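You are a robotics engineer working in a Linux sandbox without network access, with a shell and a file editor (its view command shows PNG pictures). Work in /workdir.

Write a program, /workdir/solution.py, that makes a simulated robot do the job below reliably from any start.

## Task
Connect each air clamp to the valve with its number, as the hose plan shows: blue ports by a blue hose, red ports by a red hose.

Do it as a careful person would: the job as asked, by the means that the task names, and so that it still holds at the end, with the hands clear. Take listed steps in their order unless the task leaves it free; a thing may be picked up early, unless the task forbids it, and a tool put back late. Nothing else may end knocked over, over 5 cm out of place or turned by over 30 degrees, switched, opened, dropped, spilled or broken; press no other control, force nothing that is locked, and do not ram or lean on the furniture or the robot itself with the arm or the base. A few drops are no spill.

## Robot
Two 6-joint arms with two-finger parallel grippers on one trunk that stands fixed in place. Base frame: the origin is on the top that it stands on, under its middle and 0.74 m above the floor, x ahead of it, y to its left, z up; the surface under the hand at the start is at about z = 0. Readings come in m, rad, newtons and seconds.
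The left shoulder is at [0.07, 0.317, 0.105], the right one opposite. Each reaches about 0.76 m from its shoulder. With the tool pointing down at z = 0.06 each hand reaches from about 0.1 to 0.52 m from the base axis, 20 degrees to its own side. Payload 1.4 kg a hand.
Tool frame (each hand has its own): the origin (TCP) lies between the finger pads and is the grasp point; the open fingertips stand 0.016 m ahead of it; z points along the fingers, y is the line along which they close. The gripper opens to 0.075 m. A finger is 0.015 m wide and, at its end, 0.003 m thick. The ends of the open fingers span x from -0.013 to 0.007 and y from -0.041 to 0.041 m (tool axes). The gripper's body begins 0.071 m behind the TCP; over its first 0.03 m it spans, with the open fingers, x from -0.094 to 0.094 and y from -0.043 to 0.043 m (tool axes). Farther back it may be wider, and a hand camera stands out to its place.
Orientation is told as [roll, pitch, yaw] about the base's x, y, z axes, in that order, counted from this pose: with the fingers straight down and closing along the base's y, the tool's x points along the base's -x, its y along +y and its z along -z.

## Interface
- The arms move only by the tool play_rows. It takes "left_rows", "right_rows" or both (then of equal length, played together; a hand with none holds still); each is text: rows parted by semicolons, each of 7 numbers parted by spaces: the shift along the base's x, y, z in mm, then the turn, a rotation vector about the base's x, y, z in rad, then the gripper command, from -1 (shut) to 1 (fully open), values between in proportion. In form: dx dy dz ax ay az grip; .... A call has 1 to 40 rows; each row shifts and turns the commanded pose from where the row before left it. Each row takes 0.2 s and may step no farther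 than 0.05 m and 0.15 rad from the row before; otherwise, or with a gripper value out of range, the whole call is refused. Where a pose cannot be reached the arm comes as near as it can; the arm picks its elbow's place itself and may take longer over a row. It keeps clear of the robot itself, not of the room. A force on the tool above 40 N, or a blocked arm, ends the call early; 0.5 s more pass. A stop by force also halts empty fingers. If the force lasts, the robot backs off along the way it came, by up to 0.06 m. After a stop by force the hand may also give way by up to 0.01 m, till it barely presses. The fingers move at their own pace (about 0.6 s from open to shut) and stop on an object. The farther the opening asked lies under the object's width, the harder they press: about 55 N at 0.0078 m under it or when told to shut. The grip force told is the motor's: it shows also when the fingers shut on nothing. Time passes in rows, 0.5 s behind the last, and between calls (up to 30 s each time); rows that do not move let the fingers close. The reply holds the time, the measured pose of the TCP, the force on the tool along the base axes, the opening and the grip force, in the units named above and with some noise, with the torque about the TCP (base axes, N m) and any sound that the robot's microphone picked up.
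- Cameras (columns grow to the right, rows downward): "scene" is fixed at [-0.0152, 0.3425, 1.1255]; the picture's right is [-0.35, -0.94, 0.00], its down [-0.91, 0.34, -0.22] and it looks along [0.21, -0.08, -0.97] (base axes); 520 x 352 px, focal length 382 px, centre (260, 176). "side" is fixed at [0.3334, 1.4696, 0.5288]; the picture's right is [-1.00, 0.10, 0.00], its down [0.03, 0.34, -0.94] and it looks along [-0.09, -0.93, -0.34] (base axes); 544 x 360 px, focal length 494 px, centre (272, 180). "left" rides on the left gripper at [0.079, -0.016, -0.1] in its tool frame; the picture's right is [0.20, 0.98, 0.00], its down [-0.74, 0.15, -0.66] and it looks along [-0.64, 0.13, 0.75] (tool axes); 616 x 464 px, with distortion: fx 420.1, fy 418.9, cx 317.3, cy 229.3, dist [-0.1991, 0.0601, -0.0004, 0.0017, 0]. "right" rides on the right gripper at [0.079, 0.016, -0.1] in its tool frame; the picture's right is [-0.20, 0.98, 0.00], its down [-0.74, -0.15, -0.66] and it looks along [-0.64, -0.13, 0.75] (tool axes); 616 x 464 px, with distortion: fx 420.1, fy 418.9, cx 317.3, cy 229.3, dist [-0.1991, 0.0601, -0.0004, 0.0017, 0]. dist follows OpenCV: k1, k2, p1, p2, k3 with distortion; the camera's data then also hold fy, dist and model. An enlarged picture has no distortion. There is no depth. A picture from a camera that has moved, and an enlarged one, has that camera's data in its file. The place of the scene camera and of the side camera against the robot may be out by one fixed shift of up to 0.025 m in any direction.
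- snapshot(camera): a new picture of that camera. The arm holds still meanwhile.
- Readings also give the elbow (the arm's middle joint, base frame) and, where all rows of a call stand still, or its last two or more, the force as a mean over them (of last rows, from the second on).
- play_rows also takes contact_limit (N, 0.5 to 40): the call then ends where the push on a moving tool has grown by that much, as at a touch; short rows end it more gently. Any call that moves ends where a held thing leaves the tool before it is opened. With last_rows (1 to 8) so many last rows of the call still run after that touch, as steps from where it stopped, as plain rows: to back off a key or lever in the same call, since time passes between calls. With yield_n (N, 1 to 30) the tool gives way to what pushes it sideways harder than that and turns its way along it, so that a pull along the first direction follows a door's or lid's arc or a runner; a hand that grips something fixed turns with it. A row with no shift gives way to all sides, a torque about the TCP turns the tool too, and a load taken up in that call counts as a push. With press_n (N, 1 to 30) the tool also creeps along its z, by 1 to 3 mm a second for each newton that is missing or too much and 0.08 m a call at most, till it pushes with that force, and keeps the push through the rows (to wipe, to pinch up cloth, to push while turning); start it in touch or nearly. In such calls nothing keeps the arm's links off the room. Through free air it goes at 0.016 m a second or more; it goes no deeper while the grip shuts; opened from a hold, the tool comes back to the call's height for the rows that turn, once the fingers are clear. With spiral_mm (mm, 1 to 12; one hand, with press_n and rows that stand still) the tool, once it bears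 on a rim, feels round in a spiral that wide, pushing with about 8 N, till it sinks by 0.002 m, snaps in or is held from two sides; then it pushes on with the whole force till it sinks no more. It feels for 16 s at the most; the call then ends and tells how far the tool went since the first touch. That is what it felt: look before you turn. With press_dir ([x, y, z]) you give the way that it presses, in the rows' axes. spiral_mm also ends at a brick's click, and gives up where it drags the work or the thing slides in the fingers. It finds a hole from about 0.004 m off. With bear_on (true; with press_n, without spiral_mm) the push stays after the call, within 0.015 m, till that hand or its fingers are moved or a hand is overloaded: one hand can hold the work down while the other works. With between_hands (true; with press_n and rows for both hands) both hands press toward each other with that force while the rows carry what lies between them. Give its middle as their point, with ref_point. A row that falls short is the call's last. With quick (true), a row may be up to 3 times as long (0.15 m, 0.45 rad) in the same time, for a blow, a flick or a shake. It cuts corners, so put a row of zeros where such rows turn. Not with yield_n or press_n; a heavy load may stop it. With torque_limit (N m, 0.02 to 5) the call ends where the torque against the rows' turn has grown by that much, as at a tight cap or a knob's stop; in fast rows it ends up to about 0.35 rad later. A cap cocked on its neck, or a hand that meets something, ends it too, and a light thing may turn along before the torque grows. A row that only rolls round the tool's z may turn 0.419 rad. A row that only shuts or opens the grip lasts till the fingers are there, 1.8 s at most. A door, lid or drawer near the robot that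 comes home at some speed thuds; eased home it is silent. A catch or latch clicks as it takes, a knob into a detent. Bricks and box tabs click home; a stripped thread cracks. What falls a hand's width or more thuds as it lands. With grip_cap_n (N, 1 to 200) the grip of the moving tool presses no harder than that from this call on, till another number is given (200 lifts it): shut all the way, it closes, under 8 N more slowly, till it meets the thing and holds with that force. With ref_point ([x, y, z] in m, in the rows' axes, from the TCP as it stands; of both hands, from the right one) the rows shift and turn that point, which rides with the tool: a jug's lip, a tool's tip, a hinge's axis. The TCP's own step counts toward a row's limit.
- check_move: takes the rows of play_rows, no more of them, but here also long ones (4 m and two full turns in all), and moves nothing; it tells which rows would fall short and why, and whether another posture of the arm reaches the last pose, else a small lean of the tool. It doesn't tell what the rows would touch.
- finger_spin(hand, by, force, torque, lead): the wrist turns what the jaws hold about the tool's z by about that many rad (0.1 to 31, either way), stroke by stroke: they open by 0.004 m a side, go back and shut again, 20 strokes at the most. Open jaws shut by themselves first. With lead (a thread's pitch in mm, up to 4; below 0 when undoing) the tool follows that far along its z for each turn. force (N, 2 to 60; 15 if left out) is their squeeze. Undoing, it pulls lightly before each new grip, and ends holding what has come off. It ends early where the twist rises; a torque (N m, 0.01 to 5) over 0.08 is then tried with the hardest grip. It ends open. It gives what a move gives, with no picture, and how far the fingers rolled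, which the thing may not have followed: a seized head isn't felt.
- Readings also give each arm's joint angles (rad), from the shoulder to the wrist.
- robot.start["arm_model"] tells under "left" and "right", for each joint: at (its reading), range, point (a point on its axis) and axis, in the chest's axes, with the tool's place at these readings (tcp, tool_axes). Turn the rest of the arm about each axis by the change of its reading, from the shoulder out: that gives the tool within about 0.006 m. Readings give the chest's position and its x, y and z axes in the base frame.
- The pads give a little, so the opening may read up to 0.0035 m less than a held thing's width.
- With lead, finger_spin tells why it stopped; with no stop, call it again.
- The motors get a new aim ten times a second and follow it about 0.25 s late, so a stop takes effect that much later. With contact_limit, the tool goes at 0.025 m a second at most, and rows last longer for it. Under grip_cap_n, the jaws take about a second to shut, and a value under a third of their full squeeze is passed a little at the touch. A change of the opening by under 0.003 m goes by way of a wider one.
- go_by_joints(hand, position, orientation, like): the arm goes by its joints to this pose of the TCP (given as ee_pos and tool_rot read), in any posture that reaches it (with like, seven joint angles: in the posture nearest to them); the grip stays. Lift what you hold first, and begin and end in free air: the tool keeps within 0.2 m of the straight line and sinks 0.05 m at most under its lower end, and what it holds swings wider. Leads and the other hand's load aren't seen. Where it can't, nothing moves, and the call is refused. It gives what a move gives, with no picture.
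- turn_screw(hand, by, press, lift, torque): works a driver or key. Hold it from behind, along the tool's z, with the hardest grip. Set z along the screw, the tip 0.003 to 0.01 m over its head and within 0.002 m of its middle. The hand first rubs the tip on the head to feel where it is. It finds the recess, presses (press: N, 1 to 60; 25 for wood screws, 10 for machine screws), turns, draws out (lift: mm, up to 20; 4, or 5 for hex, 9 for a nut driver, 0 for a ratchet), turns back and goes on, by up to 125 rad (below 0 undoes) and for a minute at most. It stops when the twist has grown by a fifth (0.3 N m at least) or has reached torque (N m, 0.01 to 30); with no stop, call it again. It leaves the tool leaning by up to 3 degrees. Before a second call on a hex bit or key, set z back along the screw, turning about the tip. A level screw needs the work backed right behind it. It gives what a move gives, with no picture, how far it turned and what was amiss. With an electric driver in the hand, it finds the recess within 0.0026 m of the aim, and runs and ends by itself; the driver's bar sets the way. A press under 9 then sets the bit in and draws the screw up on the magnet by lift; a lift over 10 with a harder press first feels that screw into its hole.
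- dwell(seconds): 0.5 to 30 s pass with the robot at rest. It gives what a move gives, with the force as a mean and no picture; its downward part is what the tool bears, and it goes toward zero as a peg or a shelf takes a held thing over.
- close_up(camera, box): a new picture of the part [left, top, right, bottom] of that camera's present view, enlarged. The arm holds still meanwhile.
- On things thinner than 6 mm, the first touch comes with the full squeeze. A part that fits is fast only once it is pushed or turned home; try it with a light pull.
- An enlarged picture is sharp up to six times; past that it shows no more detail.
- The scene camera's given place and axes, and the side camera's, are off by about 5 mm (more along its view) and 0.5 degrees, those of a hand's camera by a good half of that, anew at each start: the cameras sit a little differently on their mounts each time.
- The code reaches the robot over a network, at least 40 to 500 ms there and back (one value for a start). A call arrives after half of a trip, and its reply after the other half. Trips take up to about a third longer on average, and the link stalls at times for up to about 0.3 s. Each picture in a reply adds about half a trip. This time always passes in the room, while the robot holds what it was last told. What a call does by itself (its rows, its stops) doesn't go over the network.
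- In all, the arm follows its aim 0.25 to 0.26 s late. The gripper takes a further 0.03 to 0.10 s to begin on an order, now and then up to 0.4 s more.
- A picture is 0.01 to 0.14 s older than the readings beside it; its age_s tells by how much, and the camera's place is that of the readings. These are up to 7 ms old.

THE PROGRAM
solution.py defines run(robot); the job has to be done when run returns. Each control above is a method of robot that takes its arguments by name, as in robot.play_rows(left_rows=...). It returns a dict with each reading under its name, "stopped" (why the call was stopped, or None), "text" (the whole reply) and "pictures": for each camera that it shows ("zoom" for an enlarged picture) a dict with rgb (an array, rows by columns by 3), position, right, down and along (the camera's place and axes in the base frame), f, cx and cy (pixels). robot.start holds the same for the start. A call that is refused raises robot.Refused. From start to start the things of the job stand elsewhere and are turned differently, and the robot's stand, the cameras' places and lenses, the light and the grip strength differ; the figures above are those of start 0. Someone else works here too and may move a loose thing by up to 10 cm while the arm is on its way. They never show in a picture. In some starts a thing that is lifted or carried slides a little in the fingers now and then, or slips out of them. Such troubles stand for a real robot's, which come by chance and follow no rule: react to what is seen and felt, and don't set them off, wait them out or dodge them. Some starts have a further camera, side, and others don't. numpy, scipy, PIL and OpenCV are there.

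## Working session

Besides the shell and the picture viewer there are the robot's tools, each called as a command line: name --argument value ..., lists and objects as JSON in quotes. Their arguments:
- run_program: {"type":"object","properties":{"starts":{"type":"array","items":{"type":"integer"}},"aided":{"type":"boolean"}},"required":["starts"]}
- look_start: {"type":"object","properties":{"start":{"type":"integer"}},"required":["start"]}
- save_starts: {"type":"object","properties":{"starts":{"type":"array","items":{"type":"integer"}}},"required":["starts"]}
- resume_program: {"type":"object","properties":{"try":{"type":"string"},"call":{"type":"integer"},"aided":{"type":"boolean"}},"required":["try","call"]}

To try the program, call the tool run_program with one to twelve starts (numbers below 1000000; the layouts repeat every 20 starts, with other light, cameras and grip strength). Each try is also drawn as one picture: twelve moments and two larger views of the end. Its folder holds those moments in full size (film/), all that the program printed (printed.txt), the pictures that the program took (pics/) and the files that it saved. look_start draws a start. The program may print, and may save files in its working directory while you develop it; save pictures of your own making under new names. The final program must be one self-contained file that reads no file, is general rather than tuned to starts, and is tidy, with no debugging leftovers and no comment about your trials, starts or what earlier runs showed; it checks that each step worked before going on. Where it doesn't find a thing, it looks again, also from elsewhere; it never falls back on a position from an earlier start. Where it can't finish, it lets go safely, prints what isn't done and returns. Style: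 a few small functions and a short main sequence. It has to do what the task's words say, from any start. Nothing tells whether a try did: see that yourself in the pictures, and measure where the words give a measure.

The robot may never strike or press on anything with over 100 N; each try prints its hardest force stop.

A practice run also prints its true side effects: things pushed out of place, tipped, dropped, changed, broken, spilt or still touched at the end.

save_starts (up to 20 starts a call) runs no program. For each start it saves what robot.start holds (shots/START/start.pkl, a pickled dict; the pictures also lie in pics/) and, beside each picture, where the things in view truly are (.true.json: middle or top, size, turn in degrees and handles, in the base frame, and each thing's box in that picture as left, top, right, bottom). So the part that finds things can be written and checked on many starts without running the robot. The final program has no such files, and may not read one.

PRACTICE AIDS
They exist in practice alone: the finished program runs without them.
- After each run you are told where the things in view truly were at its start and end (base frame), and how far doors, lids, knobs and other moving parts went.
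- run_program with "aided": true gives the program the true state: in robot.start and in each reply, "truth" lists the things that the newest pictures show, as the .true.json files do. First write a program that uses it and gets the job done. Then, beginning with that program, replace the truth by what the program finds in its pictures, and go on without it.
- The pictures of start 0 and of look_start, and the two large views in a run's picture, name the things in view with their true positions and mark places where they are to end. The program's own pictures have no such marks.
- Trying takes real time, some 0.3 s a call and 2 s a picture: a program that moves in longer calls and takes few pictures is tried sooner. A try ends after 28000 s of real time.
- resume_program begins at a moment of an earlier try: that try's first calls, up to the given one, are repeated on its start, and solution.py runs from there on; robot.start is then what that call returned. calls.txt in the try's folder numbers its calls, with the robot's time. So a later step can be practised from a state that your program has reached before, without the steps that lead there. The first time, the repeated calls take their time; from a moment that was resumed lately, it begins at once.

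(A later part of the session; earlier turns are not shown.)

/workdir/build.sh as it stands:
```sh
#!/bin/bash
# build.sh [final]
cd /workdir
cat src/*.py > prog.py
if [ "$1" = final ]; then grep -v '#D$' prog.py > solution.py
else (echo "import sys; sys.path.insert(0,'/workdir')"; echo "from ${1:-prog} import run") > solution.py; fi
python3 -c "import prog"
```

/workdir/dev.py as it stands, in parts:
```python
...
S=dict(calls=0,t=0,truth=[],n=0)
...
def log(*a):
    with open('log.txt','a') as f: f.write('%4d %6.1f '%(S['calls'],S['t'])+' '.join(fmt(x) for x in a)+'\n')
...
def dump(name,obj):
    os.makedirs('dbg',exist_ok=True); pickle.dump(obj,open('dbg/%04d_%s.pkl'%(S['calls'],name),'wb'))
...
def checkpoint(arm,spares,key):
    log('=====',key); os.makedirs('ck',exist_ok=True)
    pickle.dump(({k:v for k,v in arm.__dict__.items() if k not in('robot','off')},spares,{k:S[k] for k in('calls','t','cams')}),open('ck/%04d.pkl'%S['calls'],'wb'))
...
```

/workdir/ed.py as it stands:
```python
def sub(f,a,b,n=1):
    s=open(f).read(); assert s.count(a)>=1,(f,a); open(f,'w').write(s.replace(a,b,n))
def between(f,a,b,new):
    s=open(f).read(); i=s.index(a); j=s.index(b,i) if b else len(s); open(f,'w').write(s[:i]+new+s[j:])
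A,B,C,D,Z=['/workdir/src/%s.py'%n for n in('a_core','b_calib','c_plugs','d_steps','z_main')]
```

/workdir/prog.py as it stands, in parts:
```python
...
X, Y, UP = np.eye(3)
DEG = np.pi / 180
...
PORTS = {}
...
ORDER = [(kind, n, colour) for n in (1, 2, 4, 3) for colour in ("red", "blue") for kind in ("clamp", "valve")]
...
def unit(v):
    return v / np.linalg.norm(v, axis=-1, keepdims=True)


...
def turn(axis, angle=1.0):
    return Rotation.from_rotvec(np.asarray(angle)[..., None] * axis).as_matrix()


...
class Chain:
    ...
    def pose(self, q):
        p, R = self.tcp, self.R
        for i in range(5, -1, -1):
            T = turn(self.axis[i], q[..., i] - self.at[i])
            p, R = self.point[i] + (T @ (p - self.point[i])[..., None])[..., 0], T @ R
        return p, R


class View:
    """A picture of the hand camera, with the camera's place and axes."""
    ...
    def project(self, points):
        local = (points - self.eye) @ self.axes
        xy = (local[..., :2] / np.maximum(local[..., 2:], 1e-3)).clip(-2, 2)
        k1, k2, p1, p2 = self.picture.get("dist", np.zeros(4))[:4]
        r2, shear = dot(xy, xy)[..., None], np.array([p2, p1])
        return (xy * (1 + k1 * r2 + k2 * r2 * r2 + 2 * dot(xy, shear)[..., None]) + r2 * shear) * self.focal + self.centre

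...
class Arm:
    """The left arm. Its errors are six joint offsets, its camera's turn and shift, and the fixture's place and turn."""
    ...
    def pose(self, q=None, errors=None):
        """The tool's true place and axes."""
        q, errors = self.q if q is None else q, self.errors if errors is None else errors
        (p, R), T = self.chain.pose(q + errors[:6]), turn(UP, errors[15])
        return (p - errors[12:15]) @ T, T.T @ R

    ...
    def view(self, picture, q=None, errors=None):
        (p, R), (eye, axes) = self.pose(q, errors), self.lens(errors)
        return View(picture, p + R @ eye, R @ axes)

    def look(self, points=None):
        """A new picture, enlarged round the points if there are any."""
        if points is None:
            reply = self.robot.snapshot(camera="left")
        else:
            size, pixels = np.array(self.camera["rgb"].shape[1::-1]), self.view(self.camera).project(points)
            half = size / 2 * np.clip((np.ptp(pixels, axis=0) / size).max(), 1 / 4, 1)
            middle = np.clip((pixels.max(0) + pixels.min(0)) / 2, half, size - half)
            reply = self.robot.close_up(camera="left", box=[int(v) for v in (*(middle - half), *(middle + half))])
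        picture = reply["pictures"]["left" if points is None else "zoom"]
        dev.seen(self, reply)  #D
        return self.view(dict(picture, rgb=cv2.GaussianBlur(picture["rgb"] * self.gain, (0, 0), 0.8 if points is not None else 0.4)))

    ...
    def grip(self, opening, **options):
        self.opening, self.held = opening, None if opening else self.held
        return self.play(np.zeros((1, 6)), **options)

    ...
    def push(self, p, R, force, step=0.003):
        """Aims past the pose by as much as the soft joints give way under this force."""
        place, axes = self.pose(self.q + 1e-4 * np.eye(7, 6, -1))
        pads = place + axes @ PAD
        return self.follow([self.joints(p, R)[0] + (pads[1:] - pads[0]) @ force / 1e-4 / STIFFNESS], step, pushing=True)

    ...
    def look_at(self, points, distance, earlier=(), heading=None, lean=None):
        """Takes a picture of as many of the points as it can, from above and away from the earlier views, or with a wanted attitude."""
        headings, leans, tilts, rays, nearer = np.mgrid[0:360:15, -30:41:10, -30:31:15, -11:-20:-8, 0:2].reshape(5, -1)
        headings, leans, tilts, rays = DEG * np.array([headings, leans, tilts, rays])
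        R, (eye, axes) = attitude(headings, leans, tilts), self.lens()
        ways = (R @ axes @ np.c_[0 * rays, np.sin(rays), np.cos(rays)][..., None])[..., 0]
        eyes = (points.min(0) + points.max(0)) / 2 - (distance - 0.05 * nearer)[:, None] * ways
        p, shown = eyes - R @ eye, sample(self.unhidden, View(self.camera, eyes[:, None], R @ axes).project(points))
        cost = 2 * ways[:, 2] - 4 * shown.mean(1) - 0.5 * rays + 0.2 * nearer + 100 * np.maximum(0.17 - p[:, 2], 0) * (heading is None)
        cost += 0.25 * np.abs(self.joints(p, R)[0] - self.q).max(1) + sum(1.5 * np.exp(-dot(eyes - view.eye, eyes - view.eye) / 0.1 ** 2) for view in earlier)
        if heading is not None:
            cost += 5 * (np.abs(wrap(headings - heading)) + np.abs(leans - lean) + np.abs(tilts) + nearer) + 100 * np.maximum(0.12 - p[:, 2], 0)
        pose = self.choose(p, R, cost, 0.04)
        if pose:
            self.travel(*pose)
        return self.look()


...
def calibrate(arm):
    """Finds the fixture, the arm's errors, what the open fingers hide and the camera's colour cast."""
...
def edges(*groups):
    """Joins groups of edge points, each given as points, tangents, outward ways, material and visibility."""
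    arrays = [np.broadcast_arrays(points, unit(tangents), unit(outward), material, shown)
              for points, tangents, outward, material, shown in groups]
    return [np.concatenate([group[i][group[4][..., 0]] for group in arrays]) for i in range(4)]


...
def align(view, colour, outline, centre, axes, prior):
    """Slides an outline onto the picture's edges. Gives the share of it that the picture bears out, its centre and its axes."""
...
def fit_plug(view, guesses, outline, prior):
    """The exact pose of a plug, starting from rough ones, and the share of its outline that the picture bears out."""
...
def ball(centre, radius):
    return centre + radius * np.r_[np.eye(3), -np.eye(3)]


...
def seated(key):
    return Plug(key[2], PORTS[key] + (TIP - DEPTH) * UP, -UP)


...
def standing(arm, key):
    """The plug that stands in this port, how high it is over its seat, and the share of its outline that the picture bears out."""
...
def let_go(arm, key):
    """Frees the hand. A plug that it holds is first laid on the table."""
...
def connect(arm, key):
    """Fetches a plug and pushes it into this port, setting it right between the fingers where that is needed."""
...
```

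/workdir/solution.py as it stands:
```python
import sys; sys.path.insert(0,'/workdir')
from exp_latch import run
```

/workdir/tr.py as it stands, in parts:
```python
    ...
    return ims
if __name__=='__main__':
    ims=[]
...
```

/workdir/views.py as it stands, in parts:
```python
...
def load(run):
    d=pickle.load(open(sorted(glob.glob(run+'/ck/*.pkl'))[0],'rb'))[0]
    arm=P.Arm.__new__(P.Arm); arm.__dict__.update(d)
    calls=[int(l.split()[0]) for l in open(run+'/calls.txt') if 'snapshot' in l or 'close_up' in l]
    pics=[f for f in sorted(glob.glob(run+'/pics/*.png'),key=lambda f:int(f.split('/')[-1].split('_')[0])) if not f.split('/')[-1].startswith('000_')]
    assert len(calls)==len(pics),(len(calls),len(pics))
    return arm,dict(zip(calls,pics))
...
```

View /tmp/m.png

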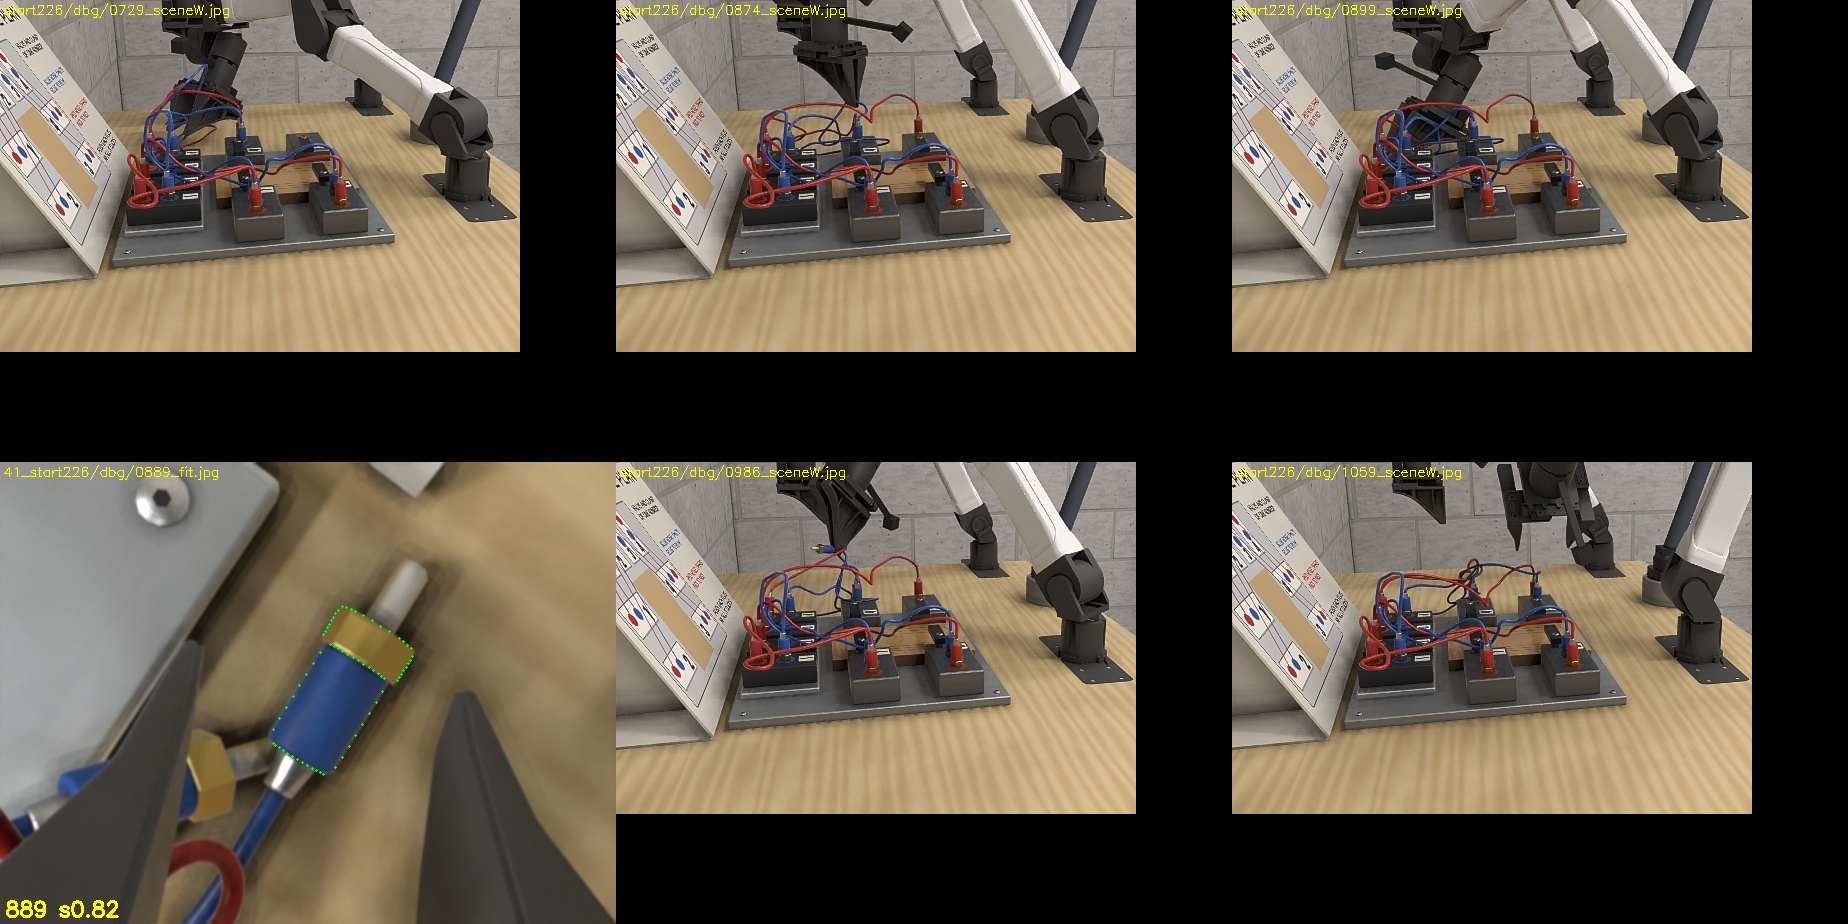

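```bash
cd /workdir && cat > /tmp/e.py <<'EOF'
from ed import *
sub(A,"np.mgrid[0:360:15, -30:41:10, -30:31:15, -11:-20:-8, 0:2]","np.mgrid[0:360:15, -30:41:10, -30:31:15, -11:-20:-8, 0:4]")
sub(A,"0.2 * nearer + 100","0.2 * nearer ** 2 + 100")
sub(A,".max(), 1 / 4, 1)",".max(), 1 / 6, 1)")
EOF
python3 /tmp/e.py; cat > exp_audit.py <<'EOF'
import prog as P, dev, numpy as np
from prog import *
def run(robot):
    dev.S["cams"]=robot.start["pictures"]
    arm=Arm(robot); calibrate(arm); keys=ORDER[:4]
    ph,cf=P.press_home,P.confirm
    loose=keys[3] if int(robot.start['left_ee_pos'][0]*1e4)%2 else keys[1]
    def soft(arm,key,R):
        if key!=loose: return ph(arm,key,R)
        arm.push(arm.pose()[0],R,0*UP); return True
    P.press_home=soft; P.confirm=lambda arm,key,R:(standing(arm,key),True)[1]
    for key in keys:
        for _ in range(2):
            try: connect(arm,key); arm.filled.add(key); break
            except Failed as e: dev.log('FAILED',key,e); let_go(arm,key)
        if dev.S['t']>330: break
    dev.checkpoint(arm,None,keys[0]); arm.grip(0.075)
    for kind in('clamp','valve'):
        group=[k for k in keys if k[0]==kind]
        for h in (135,170,205,240,275):
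            try: arm.look_at(np.array([PORTS[k] for k in group]),0.3,heading=h*DEG,lean=-30*DEG)
            except Failed: continue
            for k in group:
                v=arm.look(ball(PORTS[k]+0.012*UP,0.028)); dev.dump('audit',(dict(v.picture,rgb=v.rgb.clip(0,255).astype(np.uint8)),v.eye,v.axes,k,dev.S['truth'],arm.errors))
EOF
./build.sh exp_audit
```

```text
(no output)
```

run_program --starts '[210,215,211,218,219,222]' --aided true

```text
start 210: the program ran to its end; ended at 259 s after 166 calls; force stops 0; side effects: none; picture: runs/044_start210/film.png
truly, at the start (base frame, m): blue clamp hose middle [0.147, 0.605, 0.003]; blue hose plug middle [0.142, 0.49, 0.007], turned -173.0 degrees; blue hose plug middle [0.182, 0.495, 0.007], turned -173.0 degrees; red clamp hose middle [0.286, 0.599, 0.003]; red hose plug middle [0.262, 0.487, 0.007], turned 178.0 degrees; red hose plug middle [0.302, 0.486, 0.007], turned 178.0 degrees; blue clamp hose middle [0.358, 0.643, 0.003]; blue hose plug middle [0.38, 0.53, 0.007], turned -159.0 degrees; blue hose plug middle [0.417, 0.544, 0.007], turned -159.0 degrees; red clamp hose middle [0.546, 0.615, 0.003]; red hose plug middle [0.545, 0.501, 0.007], turned -170.0 degrees; red hose plug middle [0.584, 0.507, 0.007], turned -170.0 degrees; blue clamp hose middle [0.175, -0.141, 0.003]; blue hose plug middle [0.177, -0.027, 0.007], turned -11.0 degrees; blue hose plug middle [0.216, -0.034, 0.007], turned -11.0 degrees; red clamp hose middle [0.338, -0.105, 0.003]
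truly, at the end (base frame, m): blue clamp hose middle [0.147, 0.605, 0.003]; blue hose plug middle [0.142, 0.49, 0.007], turned -173.0 degrees; blue hose plug middle [0.182, 0.495, 0.007], turned -173.0 degrees; red clamp hose middle [0.459, 0.427, 0.096]; red hose plug middle [0.499, 0.347, 0.061], turned 7.0 degrees; red hose plug middle [0.365, 0.41, 0.055], turned 90.0 degrees; blue clamp hose middle [0.45, 0.413, 0.099]; blue hose plug middle [0.466, 0.346, 0.055], turned 5.0 degrees; blue hose plug middle [0.365, 0.377, 0.055], turned 84.0 degrees; red clamp hose middle [0.546, 0.615, 0.003]; red hose plug middle [0.545, 0.501, 0.007], turned -170.0 degrees; red hose plug middle [0.584, 0.507, 0.007], turned -170.0 degrees; blue clamp hose middle [0.175, -0.141, 0.003]; blue hose plug middle [0.177, -0.027, 0.007], turned -11.0 degrees; blue hose plug middle [0.216, -0.034, 0.007], turned -11.0 degrees; red clamp hose middle [0.338, -0.105, 0.003]

start 215: the program ran to its end; ended at 284 s after 185 calls; force stops 0; side effects: none; picture: runs/044_start215/film.png
truly, at the start (base frame, m): blue clamp hose middle [0.247, 0.643, 0.003]; blue hose plug middle [0.196, 0.541, 0.007], turned 164.0 degrees; blue hose plug middle [0.235, 0.529, 0.007], turned 164.0 degrees; red clamp hose middle [0.324, 0.629, 0.003]; red hose plug middle [0.307, 0.516, 0.007], turned -179.0 degrees; red hose plug middle [0.347, 0.517, 0.007], turned -179.0 degrees; blue clamp hose middle [0.39, 0.609, 0.003]; blue hose plug middle [0.388, 0.494, 0.007], turned -171.0 degrees; blue hose plug middle [0.427, 0.501, 0.007], turned -171.0 degrees; red clamp hose middle [0.469, 0.634, 0.003]; red hose plug middle [0.497, 0.523, 0.007], turned -156.0 degrees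; red hose plug middle [0.533, 0.539, 0.007], turned -156.0 degrees; blue clamp hose middle [0.191, -0.051, 0.003]; blue hose plug middle [0.123, 0.041, 0.007], turned 26.0 degrees; blue hose plug middle [0.159, 0.059, 0.007], turned 26.0 degrees; red clamp hose middle [0.402, -0.139, 0.004]
truly, at the end (base frame, m): blue clamp hose middle [0.247, 0.643, 0.003]; blue hose plug middle [0.196, 0.541, 0.007], turned 164.0 degrees; blue hose plug middle [0.235, 0.529, 0.007], turned 164.0 degrees; red clamp hose middle [0.465, 0.42, 0.091]; red hose plug middle [0.5, 0.347, 0.061], turned 7.0 degrees; red hose plug middle [0.365, 0.41, 0.055], turned 90.0 degrees; blue clamp hose middle [0.467, 0.349, 0.084]; blue hose plug middle [0.466, 0.346, 0.058], turned 8.0 degrees; blue hose plug middle [0.365, 0.377, 0.055], turned 85.0 degrees; red clamp hose middle [0.469, 0.634, 0.003]; red hose plug middle [0.497, 0.523, 0.007], turned -156.0 degrees; red hose plug middle [0.533, 0.539, 0.007], turned -156.0 degrees; blue clamp hose middle [0.191, -0.051, 0.003]; blue hose plug middle [0.123, 0.041, 0.007], turned 26.0 degrees; blue hose plug middle [0.159, 0.059, 0.007], turned 26.0 degrees; red clamp hose middle [0.402, -0.139, 0.004]

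start 211: the program ran to its end; ended at 285 s after 192 calls; force stops 0; side effects: none; picture: runs/044_start211/film.png
truly, at the start (base frame, m): blue clamp hose middle [0.139, 0.59, 0.003]; blue hose plug middle [0.174, 0.481, 0.007], turned -152.0 degrees; blue hose plug middle [0.21, 0.499, 0.007], turned -152.0 degrees; red clamp hose middle [0.304, 0.649, 0.003]; red hose plug middle [0.286, 0.536, 0.007], turned -179.0 degrees; red hose plug middle [0.326, 0.536, 0.007], turned -179.0 degrees; blue clamp hose middle [0.369, 0.631, 0.003]; blue hose plug middle [0.373, 0.516, 0.007], turned -167.0 degrees; blue hose plug middle [0.412, 0.525, 0.007], turned -167.0 degrees; red clamp hose middle [0.516, 0.628, 0.003]; red hose plug middle [0.516, 0.513, 0.007], turned -170.0 degrees; red hose plug middle [0.555, 0.52, 0.007], turned -170.0 degrees; blue clamp hose middle [0.145, -0.051, 0.003]; blue hose plug middle [0.089, 0.049, 0.007], turned 19.0 degrees; blue hose plug middle [0.126, 0.062, 0.007], turned 19.0 degrees; red clamp hose middle [0.256, -0.102, 0.003]
truly, at the end (base frame, m): blue clamp hose middle [0.139, 0.59, 0.003]; blue hose plug middle [0.174, 0.481, 0.007], turned -152.0 degrees; blue hose plug middle [0.21, 0.499, 0.007], turned -152.0 degrees; red clamp hose middle [0.468, 0.413, 0.076]; red hose plug middle [0.499, 0.346, 0.055], turned 5.0 degrees; red hose plug middle [0.365, 0.41, 0.055], turned 90.0 degrees; blue clamp hose middle [0.441, 0.418, 0.11]; blue hose plug middle [0.466, 0.346, 0.055], turned 35.0 degrees; blue hose plug middle [0.365, 0.377, 0.055], turned 83.0 degrees; red clamp hose middle [0.516, 0.628, 0.003]; red hose plug middle [0.516, 0.513, 0.007], turned -170.0 degrees; red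 hose plug middle [0.555, 0.52, 0.007], turned -170.0 degrees; blue clamp hose middle [0.145, -0.051, 0.003]; blue hose plug middle [0.089, 0.049, 0.007], turned 19.0 degrees; blue hose plug middle [0.126, 0.062, 0.007], turned 19.0 degrees; red clamp hose middle [0.256, -0.102, 0.003]

start 218: the program ran to its end; ended at 318 s after 198 calls; force stops 0; side effects: none; picture: runs/044_start218/film.png
truly, at the start (base frame, m): blue clamp hose middle [0.23, 0.606, 0.003]; blue hose plug middle [0.178, 0.504, 0.007], turned 163.0 degrees; blue hose plug middle [0.216, 0.492, 0.007], turned 163.0 degrees; red clamp hose middle [0.332, 0.628, 0.003]; red hose plug middle [0.304, 0.517, 0.007], turned 176.0 degrees; red hose plug middle [0.344, 0.514, 0.007], turned 176.0 degrees; blue clamp hose middle [0.41, 0.637, 0.003]; blue hose plug middle [0.394, 0.524, 0.007], turned -178.0 degrees; blue hose plug middle [0.434, 0.525, 0.007], turned -178.0 degrees; red clamp hose middle [0.562, 0.639, 0.003]; red hose plug middle [0.512, 0.536, 0.007], turned 164.0 degrees; red hose plug middle [0.551, 0.525, 0.007], turned 164.0 degrees; blue clamp hose middle [0.166, -0.025, 0.003]; blue hose plug middle [0.11, 0.075, 0.007], turned 19.0 degrees; blue hose plug middle [0.148, 0.088, 0.007], turned 19.0 degrees; red clamp hose middle [0.29, -0.146, 0.003]
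truly, at the end (base frame, m): blue clamp hose middle [0.23, 0.606, 0.003]; blue hose plug middle [0.178, 0.504, 0.007], turned 163.0 degrees; blue hose plug middle [0.216, 0.492, 0.007], turned 163.0 degrees; red clamp hose middle [0.464, 0.416, 0.085]; red hose plug middle [0.499, 0.346, 0.056], turned 5.0 degrees; red hose plug middle [0.365, 0.41, 0.055], turned 89.0 degrees; blue clamp hose middle [0.437, 0.409, 0.13]; blue hose plug middle [0.466, 0.346, 0.055], turned 59.0 degrees; blue hose plug middle [0.365, 0.377, 0.055], turned 86.0 degrees; red clamp hose middle [0.562, 0.639, 0.003]; red hose plug middle [0.512, 0.536, 0.007], turned 164.0 degrees; red hose plug middle [0.551, 0.525, 0.007], turned 164.0 degrees; blue clamp hose middle [0.166, -0.025, 0.003]; blue hose plug middle [0.11, 0.075, 0.007], turned 19.0 degrees; blue hose plug middle [0.148, 0.088, 0.007], turned 19.0 degrees; red clamp hose middle [0.29, -0.146, 0.003]

start 219: the program ran to its end; ended at 300 s after 190 calls; force stops 0; side effects: none; picture: runs/044_start219/film.png
truly, at the start (base frame, m): blue clamp hose middle [0.126, 0.586, 0.003]; blue hose plug middle [0.126, 0.471, 0.007], turned -170.0 degrees; blue hose plug middle [0.166, 0.479, 0.007], turned -170.0 degrees; red clamp hose middle [0.294, 0.601, 0.003]; red hose plug middle [0.301, 0.486, 0.007], turned -167.0 degrees; red hose plug middle [0.34, 0.495, 0.007], turned -167.0 degrees; blue clamp hose middle [0.412, 0.628, 0.003]; blue hose plug middle [0.388, 0.516, 0.007], turned 178.0 degrees; blue hose plug middle [0.428, 0.515, 0.007], turned 178.0 degrees; red clamp hose middle [0.558, 0.609, 0.003]; red hose plug middle [0.545, 0.495, 0.007], turned -177.0 degrees; red hose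 plug middle [0.585, 0.498, 0.007], turned -177.0 degrees; blue clamp hose middle [0.204, -0.064, 0.003]; red clamp hose middle [0.318, -0.1, 0.004]; red hose plug middle [0.295, 0.01, 0.007], turned 0.0 degrees; blue clamp hose middle [0.346, -0.143, 0.004]
truly, at the end (base frame, m): blue clamp hose middle [0.126, 0.586, 0.003]; blue hose plug middle [0.126, 0.471, 0.007], turned -170.0 degrees; blue hose plug middle [0.166, 0.479, 0.007], turned -170.0 degrees; red clamp hose middle [0.46, 0.426, 0.102]; red hose plug middle [0.499, 0.346, 0.055], turned 10.0 degrees; red hose plug middle [0.365, 0.41, 0.055], turned 95.0 degrees; blue clamp hose middle [0.442, 0.415, 0.12]; blue hose plug middle [0.468, 0.347, 0.063], turned 5.0 degrees; blue hose plug middle [0.365, 0.377, 0.055], turned 86.0 degrees; red clamp hose middle [0.558, 0.609, 0.003]; red hose plug middle [0.545, 0.495, 0.007], turned -177.0 degrees; red hose plug middle [0.585, 0.498, 0.007], turned -177.0 degrees; blue clamp hose middle [0.204, -0.064, 0.003]; blue hose plug middle [0.127, 0.021, 0.007], turned 32.0 degrees; blue hose plug middle [0.16, 0.042, 0.007], turned 33.0 degrees; red clamp hose middle [0.318, -0.1, 0.004]

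start 222: the program ran to its end; ended at 293 s after 191 calls; force stops 0; side effects: none; picture: runs/044_start222/film.png
truly, at the start (base frame, m): blue clamp hose middle [0.127, 0.608, 0.003]; blue hose plug middle [0.154, 0.497, 0.007], turned -156.0 degrees; blue hose plug middle [0.191, 0.513, 0.007], turned -156.0 degrees; red clamp hose middle [0.264, 0.616, 0.003]; red hose plug middle [0.3, 0.507, 0.007], turned -151.0 degrees; red hose plug middle [0.336, 0.527, 0.007], turned -151.0 degrees; blue clamp hose middle [0.41, 0.63, 0.003]; blue hose plug middle [0.389, 0.517, 0.007], turned 179.0 degrees; blue hose plug middle [0.429, 0.517, 0.007], turned 179.0 degrees; red clamp hose middle [0.497, 0.646, 0.003]; red hose plug middle [0.499, 0.531, 0.007], turned -169.0 degrees; red hose plug middle [0.538, 0.539, 0.007], turned -169.0 degrees; blue clamp hose middle [0.084, -0.015, 0.003]; blue hose plug middle [0.129, 0.09, 0.007], turned -34.0 degrees; blue hose plug middle [0.163, 0.068, 0.007], turned -34.0 degrees; red clamp hose middle [0.245, -0.1, 0.003]
truly, at the end (base frame, m): blue clamp hose middle [0.127, 0.608, 0.003]; blue hose plug middle [0.154, 0.497, 0.007], turned -156.0 degrees; blue hose plug middle [0.191, 0.513, 0.007], turned -156.0 degrees; red clamp hose middle [0.459, 0.425, 0.087]; red hose plug middle [0.499, 0.346, 0.055], turned 6.0 degrees; blue clamp hose middle [0.45, 0.412, 0.093]; blue hose plug middle [0.465, 0.346, 0.059], turned 7.0 degrees; red clamp hose middle [0.497, 0.646, 0.003]; red hose plug middle [0.499, 0.531, 0.007], turned -169.0 degrees; red hose plug middle [0.538, 0.539, 0.007], turned -169.0 degrees; blue clamp hose middle [0.084, -0.015, 0.003]; blue hose plug middle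 [0.129, 0.09, 0.007], turned -34.0 degrees; blue hose plug middle [0.163, 0.068, 0.007], turned -34.0 degrees; red clamp hose middle [0.245, -0.1, 0.003]; red hose plug middle [0.248, 0.015, 0.007], turned -12.0 degrees; red hose plug middle [0.288, 0.007, 0.007], turned -12.0 degrees
```

```bash
cd /workdir; ls runs/044*/dbg/*audit.pkl | wc -l; grep -h standing runs/044*/log.txt | cut -c1-90
```

```text
120
  36   71.7 standing ('clamp', 1, 'red') [ 0.13 -0.04  0.3 ] 0.73
  63  121.0 standing ('valve', 1, 'red') [0.   0.3  6.03] 0.74
  92  168.3 standing ('clamp', 1, 'blue') [-0.06  0.62 -0.87] 0.59
 125  222.8 standing ('valve', 1, 'blue') [-0.92 -0.67  0.33] 0.73
  45   81.0 standing ('clamp', 1, 'red') [0.06 0.05 0.45] 0.70
  77  134.2 standing ('valve', 1, 'red') [-0.87 -0.81  0.26] 0.59
 113  187.6 standing ('clamp', 1, 'blue') [-0.51 -1.12  0.59] 0.66
 151  249.5 standing ('valve', 1, 'blue') [-0.07  0.1   0.27] 0.68
  42   79.3 standing ('clamp', 1, 'red') [-0.87 -0.72 -0.45] 0.55
  68  129.0 standing ('valve', 1, 'red') [-0.15  0.42  6.46] 0.78
  96  174.7 standing ('clamp', 1, 'blue') [-0.94 -0.97  0.13] 0.69
 144  247.9 standing ('valve', 1, 'blue') [-1.5  -1.09  2.99] 0.58
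  45   85.5 standing ('clamp', 1, 'red') [-0.69 -0.89 -0.41] 0.56
  79  147.0 standing ('valve', 1, 'red') [-1.07 -1.02  0.5 ] 0.45
 116  207.2 standing ('clamp', 1, 'blue') [-0.07 -0.75  0.31] 0.51
 157  274.4 standing ('valve', 1, 'blue') [-0.35 -0.15 -0.31] 0.42
  37   74.7 standing ('clamp', 1, 'red') [ 0.05 -0.71  0.1 ] 0.62
  70  135.3 standing ('valve', 1, 'red') [-1.12 -0.99  0.09] 0.63
 107  193.2 standing ('clamp', 1, 'blue') [-0.25 -0.64  0.2 ] 0.55
 149  262.4 standing ('valve', 1, 'blue') [0.9  0.55 7.86] 0.68
  37   74.5 standing ('clamp', 1, 'red') [ 0.05 -0.65  0.16] 0.63
  70  131.4 standing ('valve', 1, 'red') [-1.16 -1.02  0.34] 0.66
 109  190.3 standing ('clamp', 1, 'blue') [ 0.36 -0.24  0.04] 0.64
 150  254.5 standing ('valve', 1, 'blue') [-1.43 -0.86  3.89] 0.65
```

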